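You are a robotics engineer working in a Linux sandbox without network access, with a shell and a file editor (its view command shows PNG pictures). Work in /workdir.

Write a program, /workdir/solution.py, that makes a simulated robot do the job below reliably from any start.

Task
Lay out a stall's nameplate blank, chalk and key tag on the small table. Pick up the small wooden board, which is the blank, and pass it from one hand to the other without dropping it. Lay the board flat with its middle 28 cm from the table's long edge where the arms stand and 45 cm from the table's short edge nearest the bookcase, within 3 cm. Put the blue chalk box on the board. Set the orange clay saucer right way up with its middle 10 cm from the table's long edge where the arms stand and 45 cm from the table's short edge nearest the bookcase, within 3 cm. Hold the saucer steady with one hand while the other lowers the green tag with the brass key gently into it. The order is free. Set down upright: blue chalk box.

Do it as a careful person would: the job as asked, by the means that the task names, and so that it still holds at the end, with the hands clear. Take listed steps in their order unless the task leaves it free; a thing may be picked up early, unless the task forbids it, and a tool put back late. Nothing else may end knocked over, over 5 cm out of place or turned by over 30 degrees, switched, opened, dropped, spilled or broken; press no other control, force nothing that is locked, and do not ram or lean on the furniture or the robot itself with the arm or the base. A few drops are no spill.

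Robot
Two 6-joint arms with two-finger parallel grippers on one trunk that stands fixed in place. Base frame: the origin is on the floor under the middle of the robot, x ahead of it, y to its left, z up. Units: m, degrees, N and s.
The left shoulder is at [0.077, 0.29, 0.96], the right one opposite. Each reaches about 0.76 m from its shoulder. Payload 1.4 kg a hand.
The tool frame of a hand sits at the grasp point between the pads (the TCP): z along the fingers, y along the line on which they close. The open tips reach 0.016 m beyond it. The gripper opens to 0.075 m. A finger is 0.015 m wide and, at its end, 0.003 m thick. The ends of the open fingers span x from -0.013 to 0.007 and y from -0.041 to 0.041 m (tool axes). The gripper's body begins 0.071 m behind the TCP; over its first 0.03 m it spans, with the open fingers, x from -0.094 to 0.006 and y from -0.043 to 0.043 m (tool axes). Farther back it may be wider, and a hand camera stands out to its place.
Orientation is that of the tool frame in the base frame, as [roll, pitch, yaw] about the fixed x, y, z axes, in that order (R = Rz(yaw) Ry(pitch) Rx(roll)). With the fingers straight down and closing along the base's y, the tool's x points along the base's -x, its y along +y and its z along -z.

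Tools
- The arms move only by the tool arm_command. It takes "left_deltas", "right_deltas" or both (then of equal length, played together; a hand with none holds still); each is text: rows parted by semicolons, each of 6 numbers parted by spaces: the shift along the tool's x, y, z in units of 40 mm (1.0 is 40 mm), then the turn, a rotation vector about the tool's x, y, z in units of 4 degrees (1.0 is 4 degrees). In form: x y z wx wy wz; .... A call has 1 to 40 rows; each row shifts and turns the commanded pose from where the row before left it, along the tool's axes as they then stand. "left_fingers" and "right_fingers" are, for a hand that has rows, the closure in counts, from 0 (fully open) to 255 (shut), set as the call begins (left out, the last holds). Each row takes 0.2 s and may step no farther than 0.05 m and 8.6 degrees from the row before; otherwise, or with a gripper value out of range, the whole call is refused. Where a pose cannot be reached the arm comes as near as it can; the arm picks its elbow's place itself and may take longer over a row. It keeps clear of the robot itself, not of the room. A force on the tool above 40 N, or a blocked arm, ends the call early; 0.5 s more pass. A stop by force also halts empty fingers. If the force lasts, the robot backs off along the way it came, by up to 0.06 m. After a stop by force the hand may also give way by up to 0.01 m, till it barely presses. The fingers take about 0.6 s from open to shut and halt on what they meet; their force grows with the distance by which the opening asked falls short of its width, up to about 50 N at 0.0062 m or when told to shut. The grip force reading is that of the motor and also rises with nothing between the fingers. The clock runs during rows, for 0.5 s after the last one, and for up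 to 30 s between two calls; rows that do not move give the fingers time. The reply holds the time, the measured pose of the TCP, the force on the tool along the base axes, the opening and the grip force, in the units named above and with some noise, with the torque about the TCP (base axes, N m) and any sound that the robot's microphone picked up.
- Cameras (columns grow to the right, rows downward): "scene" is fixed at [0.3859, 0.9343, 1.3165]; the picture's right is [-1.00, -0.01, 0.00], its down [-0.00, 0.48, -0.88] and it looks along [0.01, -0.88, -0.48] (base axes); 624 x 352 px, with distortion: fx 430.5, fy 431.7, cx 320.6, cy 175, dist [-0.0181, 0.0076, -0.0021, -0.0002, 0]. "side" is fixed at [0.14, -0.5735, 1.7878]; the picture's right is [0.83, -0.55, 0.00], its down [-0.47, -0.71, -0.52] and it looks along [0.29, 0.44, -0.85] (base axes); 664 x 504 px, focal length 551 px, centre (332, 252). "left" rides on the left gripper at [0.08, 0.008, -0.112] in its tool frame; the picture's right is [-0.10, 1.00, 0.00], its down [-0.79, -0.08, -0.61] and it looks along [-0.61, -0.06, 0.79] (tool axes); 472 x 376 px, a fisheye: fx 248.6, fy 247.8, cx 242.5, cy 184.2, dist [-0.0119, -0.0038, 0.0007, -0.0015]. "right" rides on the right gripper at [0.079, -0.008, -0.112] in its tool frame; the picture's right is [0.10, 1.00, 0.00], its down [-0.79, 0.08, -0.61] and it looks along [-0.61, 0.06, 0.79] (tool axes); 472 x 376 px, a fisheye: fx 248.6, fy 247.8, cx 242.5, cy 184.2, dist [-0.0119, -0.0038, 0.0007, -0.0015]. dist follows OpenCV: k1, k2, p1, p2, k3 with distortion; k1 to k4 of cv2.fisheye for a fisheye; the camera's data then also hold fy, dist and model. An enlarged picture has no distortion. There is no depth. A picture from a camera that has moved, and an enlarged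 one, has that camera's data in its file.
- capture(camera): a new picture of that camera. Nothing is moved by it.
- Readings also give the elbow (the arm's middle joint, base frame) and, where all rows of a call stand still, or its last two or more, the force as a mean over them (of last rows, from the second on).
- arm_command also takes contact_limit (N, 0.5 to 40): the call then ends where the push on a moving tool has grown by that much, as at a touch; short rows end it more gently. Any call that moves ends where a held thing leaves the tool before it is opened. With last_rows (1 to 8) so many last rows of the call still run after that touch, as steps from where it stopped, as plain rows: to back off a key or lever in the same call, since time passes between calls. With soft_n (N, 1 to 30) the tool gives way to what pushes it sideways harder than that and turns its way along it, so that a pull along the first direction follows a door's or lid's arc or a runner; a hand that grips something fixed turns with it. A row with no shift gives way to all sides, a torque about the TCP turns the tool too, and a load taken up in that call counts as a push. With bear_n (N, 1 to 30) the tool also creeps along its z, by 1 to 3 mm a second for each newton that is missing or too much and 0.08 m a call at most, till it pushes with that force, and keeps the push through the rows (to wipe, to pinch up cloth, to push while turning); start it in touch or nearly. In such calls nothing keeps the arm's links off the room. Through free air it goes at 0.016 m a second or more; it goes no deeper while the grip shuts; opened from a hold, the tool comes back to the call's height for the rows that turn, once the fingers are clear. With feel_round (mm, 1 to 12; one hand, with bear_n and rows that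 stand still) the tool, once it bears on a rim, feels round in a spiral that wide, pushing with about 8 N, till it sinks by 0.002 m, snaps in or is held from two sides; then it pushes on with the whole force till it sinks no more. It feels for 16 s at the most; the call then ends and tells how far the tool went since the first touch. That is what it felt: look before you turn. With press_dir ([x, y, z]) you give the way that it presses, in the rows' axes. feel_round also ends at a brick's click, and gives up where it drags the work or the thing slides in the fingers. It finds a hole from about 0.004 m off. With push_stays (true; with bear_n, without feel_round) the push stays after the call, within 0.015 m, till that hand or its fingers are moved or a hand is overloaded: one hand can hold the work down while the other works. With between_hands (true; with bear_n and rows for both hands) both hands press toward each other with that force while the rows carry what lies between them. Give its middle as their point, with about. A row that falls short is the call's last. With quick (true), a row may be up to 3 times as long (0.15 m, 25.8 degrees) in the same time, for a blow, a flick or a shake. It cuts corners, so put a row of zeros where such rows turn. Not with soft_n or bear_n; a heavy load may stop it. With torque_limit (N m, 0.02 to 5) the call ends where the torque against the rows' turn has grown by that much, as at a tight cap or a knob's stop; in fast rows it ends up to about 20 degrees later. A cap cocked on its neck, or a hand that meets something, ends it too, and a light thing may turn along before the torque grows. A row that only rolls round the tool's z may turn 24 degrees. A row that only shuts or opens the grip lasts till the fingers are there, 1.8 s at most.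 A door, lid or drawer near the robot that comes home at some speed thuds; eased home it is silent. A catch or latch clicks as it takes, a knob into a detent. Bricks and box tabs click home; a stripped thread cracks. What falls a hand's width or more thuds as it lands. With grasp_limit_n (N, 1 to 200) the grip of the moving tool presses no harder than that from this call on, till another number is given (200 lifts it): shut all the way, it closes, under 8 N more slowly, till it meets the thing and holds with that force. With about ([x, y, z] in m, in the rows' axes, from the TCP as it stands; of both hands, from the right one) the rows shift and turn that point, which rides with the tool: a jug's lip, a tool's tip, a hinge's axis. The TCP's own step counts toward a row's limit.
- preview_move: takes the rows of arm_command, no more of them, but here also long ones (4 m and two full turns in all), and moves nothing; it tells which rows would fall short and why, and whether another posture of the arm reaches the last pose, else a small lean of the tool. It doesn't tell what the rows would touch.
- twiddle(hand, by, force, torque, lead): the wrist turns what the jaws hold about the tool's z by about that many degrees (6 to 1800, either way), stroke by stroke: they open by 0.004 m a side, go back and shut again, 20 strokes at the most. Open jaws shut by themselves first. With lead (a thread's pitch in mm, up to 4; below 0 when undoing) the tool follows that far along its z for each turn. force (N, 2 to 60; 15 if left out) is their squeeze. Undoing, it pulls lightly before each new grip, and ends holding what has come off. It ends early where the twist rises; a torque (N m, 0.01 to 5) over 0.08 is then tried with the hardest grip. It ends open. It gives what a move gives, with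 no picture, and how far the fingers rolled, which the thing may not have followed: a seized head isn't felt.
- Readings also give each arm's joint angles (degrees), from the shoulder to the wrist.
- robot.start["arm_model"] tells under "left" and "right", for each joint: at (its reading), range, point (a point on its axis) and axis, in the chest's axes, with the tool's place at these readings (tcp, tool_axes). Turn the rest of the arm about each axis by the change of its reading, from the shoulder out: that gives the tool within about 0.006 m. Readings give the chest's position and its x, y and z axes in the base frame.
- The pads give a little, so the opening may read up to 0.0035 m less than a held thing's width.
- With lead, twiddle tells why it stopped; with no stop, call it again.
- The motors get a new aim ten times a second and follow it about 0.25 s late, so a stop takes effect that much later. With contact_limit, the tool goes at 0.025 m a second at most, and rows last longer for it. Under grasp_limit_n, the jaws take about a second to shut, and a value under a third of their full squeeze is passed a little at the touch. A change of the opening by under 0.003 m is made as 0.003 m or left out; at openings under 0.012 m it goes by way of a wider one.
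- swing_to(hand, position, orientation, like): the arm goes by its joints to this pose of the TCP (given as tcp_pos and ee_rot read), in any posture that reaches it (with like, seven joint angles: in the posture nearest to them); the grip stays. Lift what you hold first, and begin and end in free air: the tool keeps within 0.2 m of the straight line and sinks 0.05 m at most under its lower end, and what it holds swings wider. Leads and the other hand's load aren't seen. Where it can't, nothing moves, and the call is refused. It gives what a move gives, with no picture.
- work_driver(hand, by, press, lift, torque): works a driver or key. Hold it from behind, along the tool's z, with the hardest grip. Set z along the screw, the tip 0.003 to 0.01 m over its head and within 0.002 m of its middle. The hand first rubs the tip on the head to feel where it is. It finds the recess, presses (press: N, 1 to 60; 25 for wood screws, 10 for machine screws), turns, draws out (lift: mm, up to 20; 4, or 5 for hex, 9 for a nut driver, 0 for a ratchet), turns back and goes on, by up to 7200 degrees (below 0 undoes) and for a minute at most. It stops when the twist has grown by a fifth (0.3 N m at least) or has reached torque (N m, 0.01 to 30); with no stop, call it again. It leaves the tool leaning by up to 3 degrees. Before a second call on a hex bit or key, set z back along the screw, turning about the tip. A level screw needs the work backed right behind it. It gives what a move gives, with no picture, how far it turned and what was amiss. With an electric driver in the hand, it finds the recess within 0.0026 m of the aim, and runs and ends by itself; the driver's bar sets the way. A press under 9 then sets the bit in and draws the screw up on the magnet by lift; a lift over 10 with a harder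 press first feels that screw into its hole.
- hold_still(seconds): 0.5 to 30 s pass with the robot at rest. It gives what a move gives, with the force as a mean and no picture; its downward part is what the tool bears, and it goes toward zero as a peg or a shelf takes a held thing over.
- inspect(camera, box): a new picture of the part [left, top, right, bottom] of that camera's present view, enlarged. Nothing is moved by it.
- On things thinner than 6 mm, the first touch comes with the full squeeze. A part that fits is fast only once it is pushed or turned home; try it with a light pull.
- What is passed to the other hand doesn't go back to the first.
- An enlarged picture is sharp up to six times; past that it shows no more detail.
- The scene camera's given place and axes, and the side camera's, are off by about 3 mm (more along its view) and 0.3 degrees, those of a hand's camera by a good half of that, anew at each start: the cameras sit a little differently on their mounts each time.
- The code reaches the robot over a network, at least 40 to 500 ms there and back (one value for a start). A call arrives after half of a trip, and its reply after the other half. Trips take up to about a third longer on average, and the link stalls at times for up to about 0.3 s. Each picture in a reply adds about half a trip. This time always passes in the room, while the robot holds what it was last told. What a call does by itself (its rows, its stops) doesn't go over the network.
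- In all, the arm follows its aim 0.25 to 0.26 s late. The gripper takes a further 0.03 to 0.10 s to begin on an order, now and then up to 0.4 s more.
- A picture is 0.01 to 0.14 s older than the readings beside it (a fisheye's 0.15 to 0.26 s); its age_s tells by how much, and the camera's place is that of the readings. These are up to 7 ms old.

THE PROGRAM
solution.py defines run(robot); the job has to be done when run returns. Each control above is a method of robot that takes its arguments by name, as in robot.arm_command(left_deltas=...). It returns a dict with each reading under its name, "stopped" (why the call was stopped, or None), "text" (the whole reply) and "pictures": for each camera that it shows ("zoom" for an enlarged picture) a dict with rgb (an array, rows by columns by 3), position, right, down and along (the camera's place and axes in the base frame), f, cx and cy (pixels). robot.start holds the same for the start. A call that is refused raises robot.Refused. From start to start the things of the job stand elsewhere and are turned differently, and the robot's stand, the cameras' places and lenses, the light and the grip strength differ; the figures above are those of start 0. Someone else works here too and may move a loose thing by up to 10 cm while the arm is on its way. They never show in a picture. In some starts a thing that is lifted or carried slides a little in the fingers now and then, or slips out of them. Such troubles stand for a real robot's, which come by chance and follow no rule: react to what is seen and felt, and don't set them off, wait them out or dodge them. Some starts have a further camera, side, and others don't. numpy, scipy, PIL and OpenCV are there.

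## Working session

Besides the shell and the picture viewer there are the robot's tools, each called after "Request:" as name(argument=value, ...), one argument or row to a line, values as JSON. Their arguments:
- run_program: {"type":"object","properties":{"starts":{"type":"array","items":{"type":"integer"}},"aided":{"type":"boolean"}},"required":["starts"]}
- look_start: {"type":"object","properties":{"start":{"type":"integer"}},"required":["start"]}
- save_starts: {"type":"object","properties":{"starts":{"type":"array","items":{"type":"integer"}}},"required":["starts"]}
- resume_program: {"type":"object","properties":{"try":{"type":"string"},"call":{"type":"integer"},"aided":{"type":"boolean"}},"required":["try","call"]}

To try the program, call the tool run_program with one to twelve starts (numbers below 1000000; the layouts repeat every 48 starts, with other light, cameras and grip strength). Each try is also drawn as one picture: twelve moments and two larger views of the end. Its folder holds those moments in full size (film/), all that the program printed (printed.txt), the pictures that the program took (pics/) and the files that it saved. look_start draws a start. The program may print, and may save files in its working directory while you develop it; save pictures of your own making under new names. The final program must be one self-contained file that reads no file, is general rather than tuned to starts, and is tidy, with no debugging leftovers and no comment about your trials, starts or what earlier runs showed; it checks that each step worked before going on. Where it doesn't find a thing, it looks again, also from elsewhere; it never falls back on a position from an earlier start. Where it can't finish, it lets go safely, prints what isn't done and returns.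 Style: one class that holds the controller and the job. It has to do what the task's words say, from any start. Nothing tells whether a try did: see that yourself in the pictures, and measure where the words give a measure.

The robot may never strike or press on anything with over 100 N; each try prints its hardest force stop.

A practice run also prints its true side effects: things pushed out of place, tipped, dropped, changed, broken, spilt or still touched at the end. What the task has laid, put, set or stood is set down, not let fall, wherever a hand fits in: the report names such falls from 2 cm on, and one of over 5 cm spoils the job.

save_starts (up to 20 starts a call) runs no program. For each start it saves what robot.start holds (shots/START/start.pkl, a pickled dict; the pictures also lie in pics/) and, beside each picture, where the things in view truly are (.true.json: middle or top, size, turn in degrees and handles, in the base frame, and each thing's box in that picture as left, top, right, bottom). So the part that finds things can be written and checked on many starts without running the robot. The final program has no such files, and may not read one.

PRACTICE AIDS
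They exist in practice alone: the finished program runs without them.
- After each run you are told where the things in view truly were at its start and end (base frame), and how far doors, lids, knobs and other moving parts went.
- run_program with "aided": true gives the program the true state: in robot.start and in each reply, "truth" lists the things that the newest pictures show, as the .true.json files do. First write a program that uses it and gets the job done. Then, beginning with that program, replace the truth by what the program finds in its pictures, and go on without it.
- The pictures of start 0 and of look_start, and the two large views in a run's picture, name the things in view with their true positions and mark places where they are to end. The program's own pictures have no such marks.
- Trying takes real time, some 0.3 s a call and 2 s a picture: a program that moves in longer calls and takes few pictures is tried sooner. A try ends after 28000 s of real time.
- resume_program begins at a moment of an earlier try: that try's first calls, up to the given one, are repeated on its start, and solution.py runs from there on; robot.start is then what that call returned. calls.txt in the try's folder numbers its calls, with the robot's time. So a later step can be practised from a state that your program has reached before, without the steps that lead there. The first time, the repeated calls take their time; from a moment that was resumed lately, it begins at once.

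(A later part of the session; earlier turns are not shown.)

```bash
cd /workdir && sed -n 1,520p solution.py
```

```text
"""Lay out a nameplate blank, a chalk box, a saucer and a key tag with two arms."""
import collections
import functools
import itertools

import cv2
import numpy as np
from scipy import linalg, ndimage
from scipy.spatial.transform import Rotation

DEG = np.pi / 180
HANDS = ("left", "right")
OTHER = {"left": "right", "right": "left"}
SMALL_THINGS = ("chalk", "saucer", "tag")
BOXES = ("table", "chalk")

# The arms: link sizes (m) and joint ranges (yaw, shoulder, elbow, wrist pitch, wrist yaw, roll).
ARM_BASE = {"left": np.array([0.06, 0.3, 0.96]), "right": np.array([0.06, -0.3, 0.96])}
SHOULDER, UPPER_ARM, FOREARM, WRIST = 0.02, 0.264, np.hypot(0.245, 0.06), 0.074
FOREARM_KINK = np.arctan2(0.06, 0.245)
WRIST_IN_TOOL = np.array([-0.044, 0.0, -0.1663])
TOOL_AT_ZERO = np.array([[0.0, 0, 1], [0, 1, 0], [-1, 0, 0]])
JOINT_LOW = np.array([-120, -60, 17, -88, -88, -118]) * DEG
JOINT_HIGH = np.array([120, 118, 170, 88, 88, 118]) * DEG
OPEN = 0.075
STAND = np.array([0.04, 0, 0.847]), np.array([0.126, 0.45, 0.033])

# The furniture and the things: sizes (m).
TABLE_Z = 0.74
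TABLE = np.array([0.62, 0.90, 0.0])
BOARD = np.array([0.205, 0.122, 0.011])
CHALK = np.array([0.112, 0.026, 0.036])
CHALK_BANDS = (-0.013, 0.0), (-0.0122, -0.0088), (0.0, 0.0), (0.0088, 0.0122)  # Pale print: top, side, foot, side.
TAG = np.array([0.051, 0.042, 0.014])
SAUCER_RIM, SAUCER_FOOT, SAUCER_HEIGHT, SAUCER_FLOOR = 0.061, 0.049, 0.028, 0.005
SAUCER_FLARE = 25 * DEG
MUG_RADIUS, MUG_HEIGHT = 0.039, 0.095


def turn(axis, angle):
    """Homogeneous rotation(s) about the coordinate axis 0, 1 or 2."""
    angle = np.asarray(angle, float)
    pose = np.tile(np.eye(4), angle.shape + (1, 1))
    i, j = (axis + 1) % 3, (axis + 2) % 3
    pose[..., i, i] = pose[..., j, j] = np.cos(angle)
    pose[..., j, i], pose[..., i, j] = np.sin(angle), -np.sin(angle)
    return pose


def shift(x=0.0, y=0.0, z=0.0):
    """Homogeneous translation(s)."""
    offset = np.stack(np.broadcast_arrays(x, y, z), -1)
    pose = np.tile(np.eye(4), offset.shape[:-1] + (1, 1))
    pose[..., :3, 3] = offset
    return pose


def frame(axes, origin=(0, 0, 0)):
    pose = np.eye(4)
    pose[:3, :3], pose[:3, 3] = axes, origin
    return pose


def inverse(pose):
    return np.linalg.inv(pose)


def apply(pose, points):
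    """Carry points (n, 3) by one or many poses."""
    return points @ np.swapaxes(pose[..., :3, :3], -1, -2) + pose[..., None, :3, 3]


def nudged(pose, step):
    """The pose shifted by step[:3] and turned about its own origin by step[3:], in base axes."""
    return frame(cv2.Rodrigues(np.asarray(step[3:], float))[0] @ pose[:3, :3], pose[:3, 3] + step[:3])


def between(start, end):
    """The step that nudges start into end."""
    spin = Rotation.from_matrix(end[:3, :3] @ start[:3, :3].T).as_rotvec()
    return np.r_[end[:3, 3] - start[:3, 3], spin]


def heading(pose):
    return np.arctan2(pose[..., 1, 0], pose[..., 0, 0])


def norm(vectors):
    return np.sqrt(np.sum(np.square(vectors), axis=-1))


def grid(*values):
    """All combinations of the values, as one flat array for each argument."""
    return [part.ravel() for part in np.meshgrid(*values, indexing="ij")]


def arm_frames(hand, joints):
    """Frames of the upper arm, the forearm, the wrist link and the tool."""
    yaw, shoulder, elbow, pitch, swing, roll = np.moveaxis(joints, -1, 0)
    upper = shift(*ARM_BASE[hand]) @ turn(2, yaw) @ shift(x=SHOULDER) @ turn(1, shoulder)
    fore = upper @ shift(z=UPPER_ARM) @ turn(1, elbow - FOREARM_KINK)
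    wrist = fore @ shift(z=FOREARM) @ turn(1, pitch + FOREARM_KINK - np.pi / 2)
    tool = wrist @ shift(x=WRIST) @ turn(2, swing) @ turn(0, roll) @ (frame(TOOL_AT_ZERO) @ shift(*-WRIST_IN_TOOL))
    return upper, fore, wrist, tool


def arm_joints(hand, tool):
    """Joint angles for tool pose(s); beyond reach the elbow angle falls below its range."""
    centre = tool[..., :3, 3] + tool[..., :3, :3] @ WRIST_IN_TOOL - ARM_BASE[hand]
    yaw = np.arctan2(centre[..., 1], centre[..., 0])
    axes = (turn(2, -yaw) @ tool)[..., :3, :3] @ TOOL_AT_ZERO.T
    slope = np.arctan2(-axes[..., 2, 0], axes[..., 0, 0])
    out = norm(centre[..., :2]) - SHOULDER - WRIST * np.cos(slope)
    up = centre[..., 2] + WRIST * np.sin(slope)
    cosine = (out ** 2 + up ** 2 - UPPER_ARM ** 2 - FOREARM ** 2) / (2 * UPPER_ARM * FOREARM)
    bend = np.arccos(np.clip(cosine, -1, 1)) - np.maximum(cosine - 1, 0)
    shoulder = np.arctan2(out, up) - np.arctan2(FOREARM * np.sin(bend), UPPER_ARM + FOREARM * np.cos(bend))
    elbow = bend + FOREARM_KINK
    return np.stack([yaw, shoulder, elbow, slope - shoulder - elbow + np.pi / 2,
                     np.arcsin(np.clip(axes[..., 1, 0], -1, 1)), np.arctan2(-axes[..., 1, 2], axes[..., 1, 1])], -1)


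def joint_slack(joints):
    """Degrees left to the nearest joint limit."""
    return np.minimum(joints - JOINT_LOW, JOINT_HIGH - joints).min(-1) / DEG


def hand_balls(opening):
    """The gripper and its camera as balls (x, y, z, radius) in the tool frame; the fingers come first."""
    finger = [(0.002, 0.012, 0.003), (-0.009, 0.012, 0.003), (0.002, 0.001, 0.004), (-0.018, 0.001, 0.004),
              (0.001, -0.014, 0.005), (-0.015, -0.014, 0.005), (-0.032, -0.015, 0.005), (-0.001, -0.033, 0.008),
              (-0.024, -0.033, 0.008), (-0.046, -0.035, 0.008), (-0.005, -0.058, 0.013), (-0.03, -0.058, 0.013),
              (-0.057, -0.058, 0.013), (-0.083, -0.064, 0.013)]
    finger += [(x, -0.045, 0.011) for x in (0, -0.018, -0.042)] + [(x, -0.066, 0.014) for x in (-0.017, -0.044, -0.07)]
    balls = [(x, side * (opening / 2 + r - 0.001), z, r) for x, z, r in finger for side in (-1, 1)]
    balls += [(x, y, -0.084, 0.018) for x in (-0.009, -0.044, -0.079) for y in (-0.026, 0, 0.026)]
    balls += [(-0.044, 0, -0.11, 0.032), (-0.044, 0, -0.14, 0.032), (0.015, 0, -0.12, 0.01),
              (0.04, 0, -0.12, 0.01), (0.063, 0, -0.12, 0.012), (0.088, 0, -0.119, 0.025)]
    return np.array(balls)


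def link_balls():
    """Balls of the upper arm, the forearm and the wrist link, each in its own frame."""
    upper = [(0, 0, z, 0.042) for z in np.linspace(0.07, UPPER_ARM, 5)]
    fore = [(-0.058 * (1 - z / FOREARM), 0, z, 0.038) for z in np.linspace(0.01, FOREARM, 6)]
    wrist = [(0.04, 0, 0, 0.033), (WRIST, 0, 0, 0.036), (0.065, 0, 0.06, 0.044)]
    return np.array(upper), np.array(fore), np.array(wrist)


def carry_balls(pose, balls):
    centres = apply(pose, balls[:, :3])
    return np.concatenate([centres, np.broadcast_to(balls[:, 3:], centres.shape[:-1] + (1,))], -1)


def ball_gap(some, others):
    """The least distance between two sets of balls."""
    a, b = some[..., :3], others[..., :3]
    squared = (a * a).sum(-1)[..., None] + (b * b).sum(-1)[..., None, :] - 2 * a @ np.swapaxes(b, -1, -2)
    return (np.sqrt(np.maximum(squared, 0)) - some[..., 3:] - others[..., None, :, 3]).min((-1, -2))


def solid_distance(points, solid):
    """Signed distance from points to a box (three half sizes) or an upright cylinder (radius, half height)."""
    pose, half = solid
    local = (points - pose[:3, 3]) @ pose[:3, :3]
    if len(half) == 2:
        local = np.stack([norm(local[..., :2]), local[..., 2]], -1)
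    over = np.abs(local) - half
    return norm(np.maximum(over, 0)) + np.minimum(over.max(-1), 0)


def camera_pose(picture):
    """The camera frame (right, down, along) that a picture comes with."""
    u, _, vt = np.linalg.svd(np.array([picture["right"], picture["down"], picture["along"]], float).T)
    return frame(u @ vt, picture["position"])


def pixels(picture, points):
    """Array coordinates (column, row) of points given in the camera's frame."""
    x, y, z = np.moveaxis(points, -1, 0)
    k = picture.get("dist")
    if picture.get("model") == "fisheye":
        radius = np.hypot(x, y) + 1e-12
        angle = np.arctan2(radius, z)
        t = np.minimum(angle, 1.3) ** 2
        scale = angle * (1 + t * (k[0] + t * (k[1] + t * (k[2] + t * k[3])))) / radius
        a, b = x * scale, y * scale
    else:
        a, b = x / np.maximum(z, 1e-4), y / np.maximum(z, 1e-4)
        if k is not None:
            t = np.minimum(a * a + b * b, 1.5)
            scale = 1 + t * (k[0] + t * (k[1] + t * k[4])) + np.clip(2 * (k[2] * b + k[3] * a), -0.1, 0.1)
            a, b = a * scale + k[3] * t, b * scale + k[2] * t
    return np.stack([picture["f"] * a + picture["cx"], picture.get("fy", picture["f"]) * b + picture["cy"]], -1) - 0.5


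def sample(image, places, outside=np.nan):
    return ndimage.map_coordinates(image, [places[..., 1], places[..., 0]], order=1, cval=outside)


def ramp(value, zero, one):
    return np.clip((value - zero) / (one - zero), 0, 1)


def tints(rgb):
    """Log red over green, log green over blue and log brightness: the first two hardly change in shadow."""
    level = np.log(cv2.GaussianBlur(rgb.astype(np.float32), (0, 0), 0.8) + 4)
    return np.dstack([level[..., 0] - level[..., 1], level[..., 1] - level[..., 2], level.max(-1)])


def colour_maps(picture, wood):
    """How well each pixel matches each thing (0 to 1), judged against the tint of the table's wood."""
    red, yellow, light = np.moveaxis(tints(picture["rgb"]) - wood.astype(np.float32), -1, 0)
    hue = red - 0.33 * yellow
    if picture.get("model") == "fisheye":
        rows, columns = np.indices(light.shape)
        light[np.hypot(columns - picture["cx"], rows - picture["cy"]) > picture["f"]] = np.nan
    lit, dim, shade = ramp(light, -1.7, -1.3), ramp(light, -2.3, -1.9), np.maximum(-light, 0)
    return {
        "table": lit * ramp(np.abs(hue), 0.11, 0.04) * ramp(yellow, -0.24, -0.1) * ramp(yellow, 0.45, 0.3),
        "board": dim * ramp(yellow - 0.15 * shade, 0.08, 0.2) * ramp(hue, 0.17, 0.11) * ramp(hue, -0.25, -0.12),
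        "saucer": dim * ramp(hue - 0.02 * shade, 0.05, 0.14) * ramp(red, 0.03, 0.11),
        "tag": ramp(hue + 0.03 * shade, -0.13, -0.33) * ramp(yellow, -0.25, -0.1),
        "chalk": ramp(light, -1.9, -1.5) * ramp(red + yellow, -0.14, -0.42) * ramp(red, -0.03, -0.09),
        "blue": dim * ramp(red + yellow, -0.62, -0.85) * ramp(yellow, -0.42, -0.56),
        "mug": ramp(light, -0.7, -1.3),
    }


@functools.cache
def body_points(kind):
    """Points whose convex hull is the thing, about its middle (the table: about the middle of its top)."""
    def ring(a, b, z, power=1.0):
        t = np.arange(32) * np.pi / 16
        c, s = np.cos(t), np.sin(t)
        return np.c_[a * np.sign(c) * np.abs(c) ** power, b * np.sign(s) * np.abs(s) ** power, np.full(32, z)]

    if kind == "saucer":
        return np.vstack([ring(SAUCER_RIM, SAUCER_RIM, 0.0125), ring(SAUCER_FOOT, SAUCER_FOOT, -SAUCER_HEIGHT / 2)])
    if kind == "mug":
        return np.vstack([ring(MUG_RADIUS, MUG_RADIUS, z) for z in (-MUG_HEIGHT / 2, MUG_HEIGHT / 2)])
    if kind == "tag":
        a, b, c = TAG / 2
        return np.vstack([ring(a * s, b * s, c * z, 0.75) for s, z in ((0.75, -1), (1, -0.3), (1, 0.3), (0.75, 1))])
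    corners = np.array(list(itertools.product((-0.5, 0.5), repeat=3)))
    return corners * {"table": TABLE, "board": BOARD - 0.001, "chalk": CHALK}[kind]


def rolled(kind, angle):
    """The pose of a thing that is rolled about its length and rests on the plane through the origin."""
    return shift(z=-apply(turn(0, angle), body_points(kind))[:, 2].min()) @ turn(0, angle)


def lit_points(view, kind, pose):
    """The part of a thing that keeps its colour in any light: of the chalk box seen from near, only the upper face."""
    points, axis = body_points(kind), np.argmax(np.abs(pose[2, :3]))
    near = norm(view["pose"][:3, 3] - pose[:3, 3]) < 0.3
    return points[points[:, axis] * pose[2, axis] > 0] if kind == "chalk" and near else points


def outline(points, eye, count):
    """Points on the silhouette of the points' hull as seen from eye, and points just ahead along it."""
    along = np.clip(eye, points.min(0), points.max(0)) - eye - 1e-4 * eye
    along = along if len(points) > 4 else along * (np.ptp(points, axis=0) == 0)
    along = along / norm(along)
    right = np.cross(np.eye(3)[np.argmin(np.abs(along))], along)
    rays = points - eye
    flat = np.c_[rays @ right, rays @ np.cross(along, right)] / np.maximum(rays @ along, 1e-3)[:, None]
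    corners = points[cv2.convexHull(flat.astype(np.float32) * 1000, returnPoints=False).ravel()]
    loop = np.linspace(corners, np.roll(corners, -1, 0), 2 + 60 // len(corners), axis=1).reshape(-1, 3)
    rays = (loop - eye) / norm(loop - eye)[:, None]
    length = np.r_[0, np.cumsum(norm(np.diff(rays, axis=0)) + 1e-12)]
    at = (np.arange(count) + 0.5) / count * length[-1]
    return [np.stack([np.interp(s, length, column) for column in loop.T], -1) for s in (at, at + 1e-4)]


def on_facing_wall(kind, points, eye, up):
    """Which points of a box lie on a wall that faces the eye: shade may hide such a wall's colour."""
    outermost = np.abs(points) > body_points(kind).max(0) - 1e-4
    return (outermost & (points * (eye - points) > 0) & (np.abs(up) < 0.5)).any(1)


def hidden(points, eye, balls, solids):
    """Which points lie behind one of the balls or solids, seen from eye."""
    reach = norm(points - eye)[:, None]
    rays = (points - eye) / reach
    bounds = np.vstack([balls] + [np.r_[pose[:3, 3], norm(half) + 0.004] for pose, half in solids])
    ahead = rays @ (bounds[:, :3] - eye).T
    along = np.clip(ahead, 0, reach)
    crossed = norm(bounds[:, :3] - eye) ** 2 - along * (2 * ahead - along) < bounds[:, 3] ** 2
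    covered = crossed[:, :len(balls)].any(1)
    for solid, near in zip(solids, crossed[:, len(balls):].T):
        near = near & ~covered
        if near.any():
            back = np.minimum(0.012 * 1.09 ** np.arange(50), reach[near])[..., None] * rays[near, None]
            covered[near] = (solid_distance(points[near, None] - back, solid) < 0.004).any(1)
    return covered


def find_edges(view, kind, places, normals, reach):
    """Offset (pixels, outward) and strength of the edge at which a thing's colour ends, along each normal."""
    window = 3 if reach < 10 else 5
    offsets = np.arange(-reach - window, reach + window + 1.0)
    lines = places[:, None] + offsets[:, None] * normals[:, None]
    spans = np.lib.stride_tricks.sliding_window_view(sample(view["maps"][kind], lines), 2 * window + 1, 1)
    inside = spans[..., :window].mean(-1)
    fall = np.nan_to_num(inside - spans[..., -window:].mean(-1) * (0.7 if kind in BOXES and reach < 10 else 1))
    offsets, score = offsets[window:-window], np.maximum(fall, 0)
    peak = score
    if reach < 10:
        colour = np.stack([sample(layer, lines) for layer in view["soft"]], -1)
        peak = np.nan_to_num(norm(colour[:, window + 1:1 - window] - colour[:, window - 1:-window - 1]))
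        score, fall = score * peak, ndimage.maximum_filter1d(fall, 5, axis=1) * ramp(peak, 3, 10)
    best = np.argmax(score * (1 - 0.3 * (offsets / reach) ** 2), 1)
    each = np.arange(len(best))
    weight = np.maximum(peak - 0.6 * peak[each, best, None], 1e-9) * (np.abs(offsets - offsets[best, None]) < window)
    return (weight * offsets).sum(1) / weight.sum(1), np.where(np.abs(offsets[best]) < reach, fall[each, best], 0)


def fit_outlines(sightings, spread, reaches):
    """Fit parameters so that silhouettes fall on the edges in the pictures.

    Each sighting is (view, kind, place, covered): place(x) gives the thing's pose in the camera's frame, and
    covered(points in that frame) tells which are out of sight. spread is the prior covariance of x about zero,
    reaches the search widths in pixels. Each silhouette may also swell a little, as blur makes it. Returns x,
    its covariance and, for each sighting, the shares of its outline that are in sight and that lie on an edge.
    """
    size = len(spread)
    prior = linalg.block_diag(np.linalg.inv(spread), np.eye(len(sightings)) / 0.6 ** 2)
    x = np.zeros(len(prior))
    for reach in reaches:
        slopes, gaps, weights, counts = [], [], [], []
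        for (view, kind, place, covered), own in zip(sightings, np.eye(len(sightings))):
            pose = place(x)
            eye = inverse(pose)[:3, 3]
            points, ahead = outline(lit_points(view, kind, view["pose"] @ pose), eye, 240 if kind == "table" else 80)
            at = pixels(view, apply(pose, points))
            tangent = pixels(view, apply(pose, ahead)) - at
            normal = np.c_[tangent[:, 1], -tangent[:, 0]] / (norm(tangent)[:, None] + 1e-12)
            seen = ~np.isnan(sample(view["maps"][kind], at))
            if reach > 10 and kind in BOXES:
                seen &= ~on_facing_wall(kind, points, eye, (view["pose"] @ pose)[2, :3])
            seen[seen] = ~covered(apply(pose, points[seen]))
            gap, strength = find_edges(view, kind, at, normal, reach)
            moved = pixels(view, apply(np.array([place(x + step) for step in 1e-5 * np.eye(size, len(x))]), points))
            slopes.append(np.c_[(((moved - at) * normal).sum(-1) / 1e-5).T, np.tile(own, (len(at), 1))])
            gaps.append(gap - own @ x[size:])
            weights.append(ramp(strength, 0.2, 0.55) * seen)
            counts.append(seen)
        slope, gap, weight = np.vstack(slopes), np.concatenate(gaps), np.concatenate(weights)
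        noise, step = 2.0 + 0.25 * reach, np.zeros(len(x))
        for width in np.geomspace(reach, max(1.2, reach / 6), 6):
            trust = weight / (1 + ((gap - slope @ step) / width) ** 2) ** 2 / noise ** 2
            information = prior + slope.T @ (trust[:, None] * slope)
            step = np.linalg.solve(information, slope.T @ (trust * gap) - prior @ x)
        x = x + step
    good = (weight > 0.3) & (np.abs(gap - slope @ step) < 3)
    parts = np.split(good, np.cumsum([len(seen) for seen in counts])[:-1])
    shares = np.array([(seen.mean(), part.mean()) for seen, part in zip(counts, parts)])
    return x[:size], np.linalg.inv(information)[:size, :size], shares


def wood_tint(picture, area):
    """The commonest wood-like tint among the given points of the base frame."""
    at = pixels(picture, apply(inverse(camera_pose(picture)), area))
    found = np.stack([sample(layer, at) for layer in np.moveaxis(tints(picture["rgb"]), -1, 0)], -1)
    found = found[(found[:, 2] > 3.7) & (found[:, 1] > 0.18)]
    if len(found) < 20:
        return np.array([0.18, 0.42, 4.75])
    near = norm((found[::3, None, :2] - found[:, :2]) / [0.04, 0.08]) < 1
    return np.median(found[near[np.argmax(near.sum(1) * ramp(found[::3, 1], 0.15, 0.35))]], 0)


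def thing_balls(kind):
    """A carried thing as balls in its own frame; the tag's ring and key hang down from its front."""
    if kind == "board":
        return np.stack(grid(np.linspace(-0.096, 0.096, 9), np.linspace(-0.055, 0.055, 5), [0], [0.007]), -1)
    if kind == "chalk":
        return np.stack(grid(np.linspace(-0.043, 0.043, 5), [0], [0], [0.018]), -1)
    if kind == "saucer":
        return np.c_[body_points(kind)[::2] * [0.93, 0.93, 0.7], np.full(32, 0.005)]
    return np.array([(0, 0, 0, 0.022), (0.028, 0, -0.02, 0.014), (0.028, 0, -0.048, 0.014)])


def pinch(side, tilt):
    """Tool poses pointing down with the middle of the fingertips at the origin, leaning about the closing line."""
    return shift(z=0.01 * np.abs(np.sin(tilt))) @ turn(2, side) @ turn(1, np.pi + tilt) @ shift(0.003, 0, -0.016)


def grips(kind):
    """Ways to hold a thing: tool poses in its frame, and a cost for each."""
    if kind == "board":
        spots = [(0, s) for s in (-0.04, 0, 0.04)] + [(1, s) for s in (-0.08, -0.058, -0.035, 0, 0.035, 0.058, 0.08)]
        spot, end, skew, roll = grid(range(len(spots)), [0, np.pi], np.arange(-45, 46, 15) * DEG, [-1, 1])
        edge, along = np.array(spots)[spot].T
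        half = BOARD[edge.astype(int)] / 2
        poses = (turn(2, end + edge * np.pi / 2) @ shift(0.013 - half, along) @ turn(2, skew)
                 @ frame(TOOL_AT_ZERO) @ turn(2, roll * np.pi / 2))
        middle = inverse(poses)[:, :3, 3]
        keep = np.abs(middle[:, 0]) < 0.06
        return poses[keep], ((middle[:, 0] / 0.06) ** 2 + 4 * middle[:, 2] + 0.6 * skew ** 2)[keep]
    if kind == "saucer":
        side, tilt, skew = grid([-np.pi / 2, np.pi / 2], np.arange(-40, 41, 10) * DEG, [0, 20 * DEG])
        aside = -np.sin(side) * (0.0026 + 0.012 * tilt)  # Leaning fingers meet the rim beside their tips.
        wall = shift(0.0557, aside, 0.006) @ turn(1, SAUCER_FLARE + skew) @ shift(z=0.008 * skew - 0.01)
        return wall @ pinch(side, tilt), 1.5 * tilt ** 2 + 12 * skew
    tilts = np.arange(-48, 49, 8) * DEG
    if kind == "chalk":
        side, tilt, along, skew = grid([0, np.pi], tilts, [-0.038, -0.018, 0, 0.018, 0.038], [-20 * DEG, 0, 20 * DEG])
        cost, plain = 1.2 * tilt ** 2 + (along / 0.025) ** 2 + 10 * np.abs(skew), (skew == 0) & (np.abs(along) < 0.02)
        fallen = [turn(0, quarter * np.pi / 2) @ shift(along, 0, CHALK[2 - quarter % 2] / 2 - 0.013) @ pinch(side, tilt)
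                  for quarter in (1, 2, 3)]
        upright = shift(along, 0, 0.017 * np.abs(skew) - 0.004) @ pinch(side + skew, tilt)
        return np.concatenate([upright, *np.array(fallen)[:, plain]]), np.r_[cost, np.tile(cost[plain], 3)]
    side, tilt, skew = grid([0, np.pi], tilts, np.array([-40, -30, -18, 0, 18, 30, 40]) * DEG)
    return shift(z=-0.0065) @ pinch(side + skew, tilt), 2 * tilt ** 2 + 42 * np.abs(skew) ** 3


def seated(kind, ways):
    """The grips after the closing fingers have turned a thing's walls flat against their pads."""
    wall = {"chalk": [0, 1, 0], "saucer": [np.cos(SAUCER_FLARE), 0, -np.sin(SAUCER_FLARE)]}.get(kind, [0, 0, 0])
    normal = np.array(wall) @ ways[..., :3, :3]
    ways = ways.copy()
    spin = Rotation.from_rotvec(np.cross([0, 1, 0], normal * np.round(normal[..., 1:2])))
    ways[..., :3, :3] = ways[..., :3, :3] @ spin.as_matrix()
    return ways


class StallRobot:
    """Finds the things, keeps both arms calibrated against the table, plans the moves and does the job."""

    JAWS = {"board": 0.06, "chalk": 0.048, "saucer": 0.028, "tag": 0.068}
    LAYING_JAWS = 0.04
    HOVER = {"board": 0.035, "chalk": 0.04, "saucer": 0.035, "tag": 0.095}
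    SQUEEZE = {"board": 50, "chalk": 20, "saucer": 35, "tag": 22}
    THICKNESS = {"board": (0.005, 0.018), "chalk": (0.017, 0.04), "saucer": (0.0025, 0.013), "tag": (0.033, 0.054)}
    WEIGHT = {"board": 1.9, "chalk": 0.8, "saucer": 1.5, "tag": 0.3}
    STIFFNESS = np.array([80, 80, 80, 10, 10, 10])
    DEAD_BAND = np.array([0.17, 0.7, 0.35, 0.4, 0.33, 0.3]) * DEG
    REST = {"left": np.array([15, -13, 106, 73, 0, 28]) * DEG, "right": np.array([-15, -13, 106, 73, 0, -28]) * DEG}
    PLAY = 0.45 * DEG
    STANDOFF = shift(z=-0.06)
    # The tag goes in with its ring's end raised, sweeps aside to fold the key and draws back to unfold the ring.
    LOWERING = (shift([0.006, 0.011, 0.016, 0.001, -0.005, -0.002], [-0.036, -0.008, 0.005, 0.001, 0, 0],
                      [0.046, 0.028, 0.016, 0.011, 0.004, -0.002])
                @ turn(1, np.array([-20, -23, -26, -25, -14, 0]) * DEG))

    def __init__(self, robot):
        self.robot = robot
        self.reading = robot.start
        self.fixed = [name for name in robot.start["pictures"] if name not in HANDS]
        self.cameras = {name: camera_pose(robot.start["pictures"][name]) for name in self.fixed}
        self.mount = {h: inverse(self.read_tool(h)) @ camera_pose(robot.start["pictures"][h]) for h in HANDS}
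        self.wood = {}
        self.things = {}
        self.held = {}
        self.handle_ways = np.arange(24) * 15 * DEG
        self.aim = {h: self.joints(h) for h in HANDS}
        self.lean = {h: np.zeros(6) for h in HANDS}
        self.trim = {h: np.zeros(6) for h in HANDS}
        self.seen_at = dict(self.aim)
        self.bias = {h: np.zeros(27) for h in HANDS}
        self.doubt = {h: self.first_doubt(h) for h in HANDS}
        self.random = np.random.default_rng(0)
        self.troubles = {h: [] for h in HANDS}
        self.latest = None
        self.passed = False
        self.chalk_in_doubt = False
        self.tag_lowered = False

    # ---- Where the hands truly are ----

    def read_tool(self, hand):
        axes = Rotation.from_euler("xyz", self.reading[hand + "_ee_rot"], degrees=True).as_matrix()
        return frame(axes, self.reading[hand + "_tcp_pos"])

    def joints(self, hand):
        return arm_joints(hand, self.read_tool(hand))

    def width(self, hand):
        return self.reading[hand + "_width"]

    def nearness(self, hand, joints):
        return np.exp(-0.5 * (norm(joints - self.seen_at[hand]) / (45 * DEG)) ** 2)

    def joint_error(self, hand, joints, bias):
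        """True less read joint angles: an offset, a slope, sag under weight, and play near the last picture."""
        _, shoulder, elbow, pitch, _, _ = np.moveaxis(joints, -1, 0)
        lever = np.zeros_like(joints)
        lever[..., 3] = 0.11 * np.sin(shoulder + elbow + pitch)
        lever[..., 2] = lever[..., 3] + FOREARM * (np.sin(shoulder + elbow - FOREARM_KINK) - 1)
        lever[..., 1] = lever[..., 2] + UPPER_ARM * np.sin(shoulder) - 0.08
        offset, slope, sag, play = bias[:24].reshape(4, 6)
        away = joints - np.array([0, 20, 90, 70, 0, 0]) * DEG
        return offset + slope * away + sag * lever + play * self.nearness(hand, joints)[..., None]

    def true_frames(self, hand, joints, bias=None):
        bias = self.bias[hand] if bias is None else bias
        return [shift(*bias[24:]) @ f for f in arm_frames(hand, joints + self.joint_error(hand, joints, bias))]

    def tool(self, hand):
        return self.true_frames(hand, self.joints(hand))[3]

    def joints_for(self, hand, tools):
        """The joint readings at which the tool truly has these poses, and the degrees left to a limit."""
        true = arm_joints(hand, shift(*-self.bias[hand][24:]) @ tools)
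        joints = true - self.joint_error(hand, true - self.bias[hand][:6], self.bias[hand])
        stretch = 0.6 * (np.minimum(true[..., 2], joints[..., 2]) / DEG - 28)
        return joints, np.minimum(joint_slack(joints), stretch)

    def sensitivity(self, hand):
        joints, tool = self.joints(hand), self.tool(hand)
        return np.array([between(tool, self.true_frames(hand, joints, self.bias[hand] + step)[3])
                         for step in 1e-5 * np.eye(27)]).T / 1e-5

    def first_doubt(self, hand):
        """Covariance of an arm's errors before any picture: degrees in the joints, millimetres at the tips."""
        doubt = np.diag(np.r_[np.repeat([2.5 * DEG, 0.4 * DEG, 3.5 * DEG, self.PLAY], 6), 0.004, 0.004, 0.002] ** 2)
        tips = self.sensitivity(hand)[:3]
        return doubt - doubt @ tips.T @ np.linalg.solve(tips @ doubt @ tips.T + 0.007 ** 2 * np.eye(3), tips @ doubt)
```

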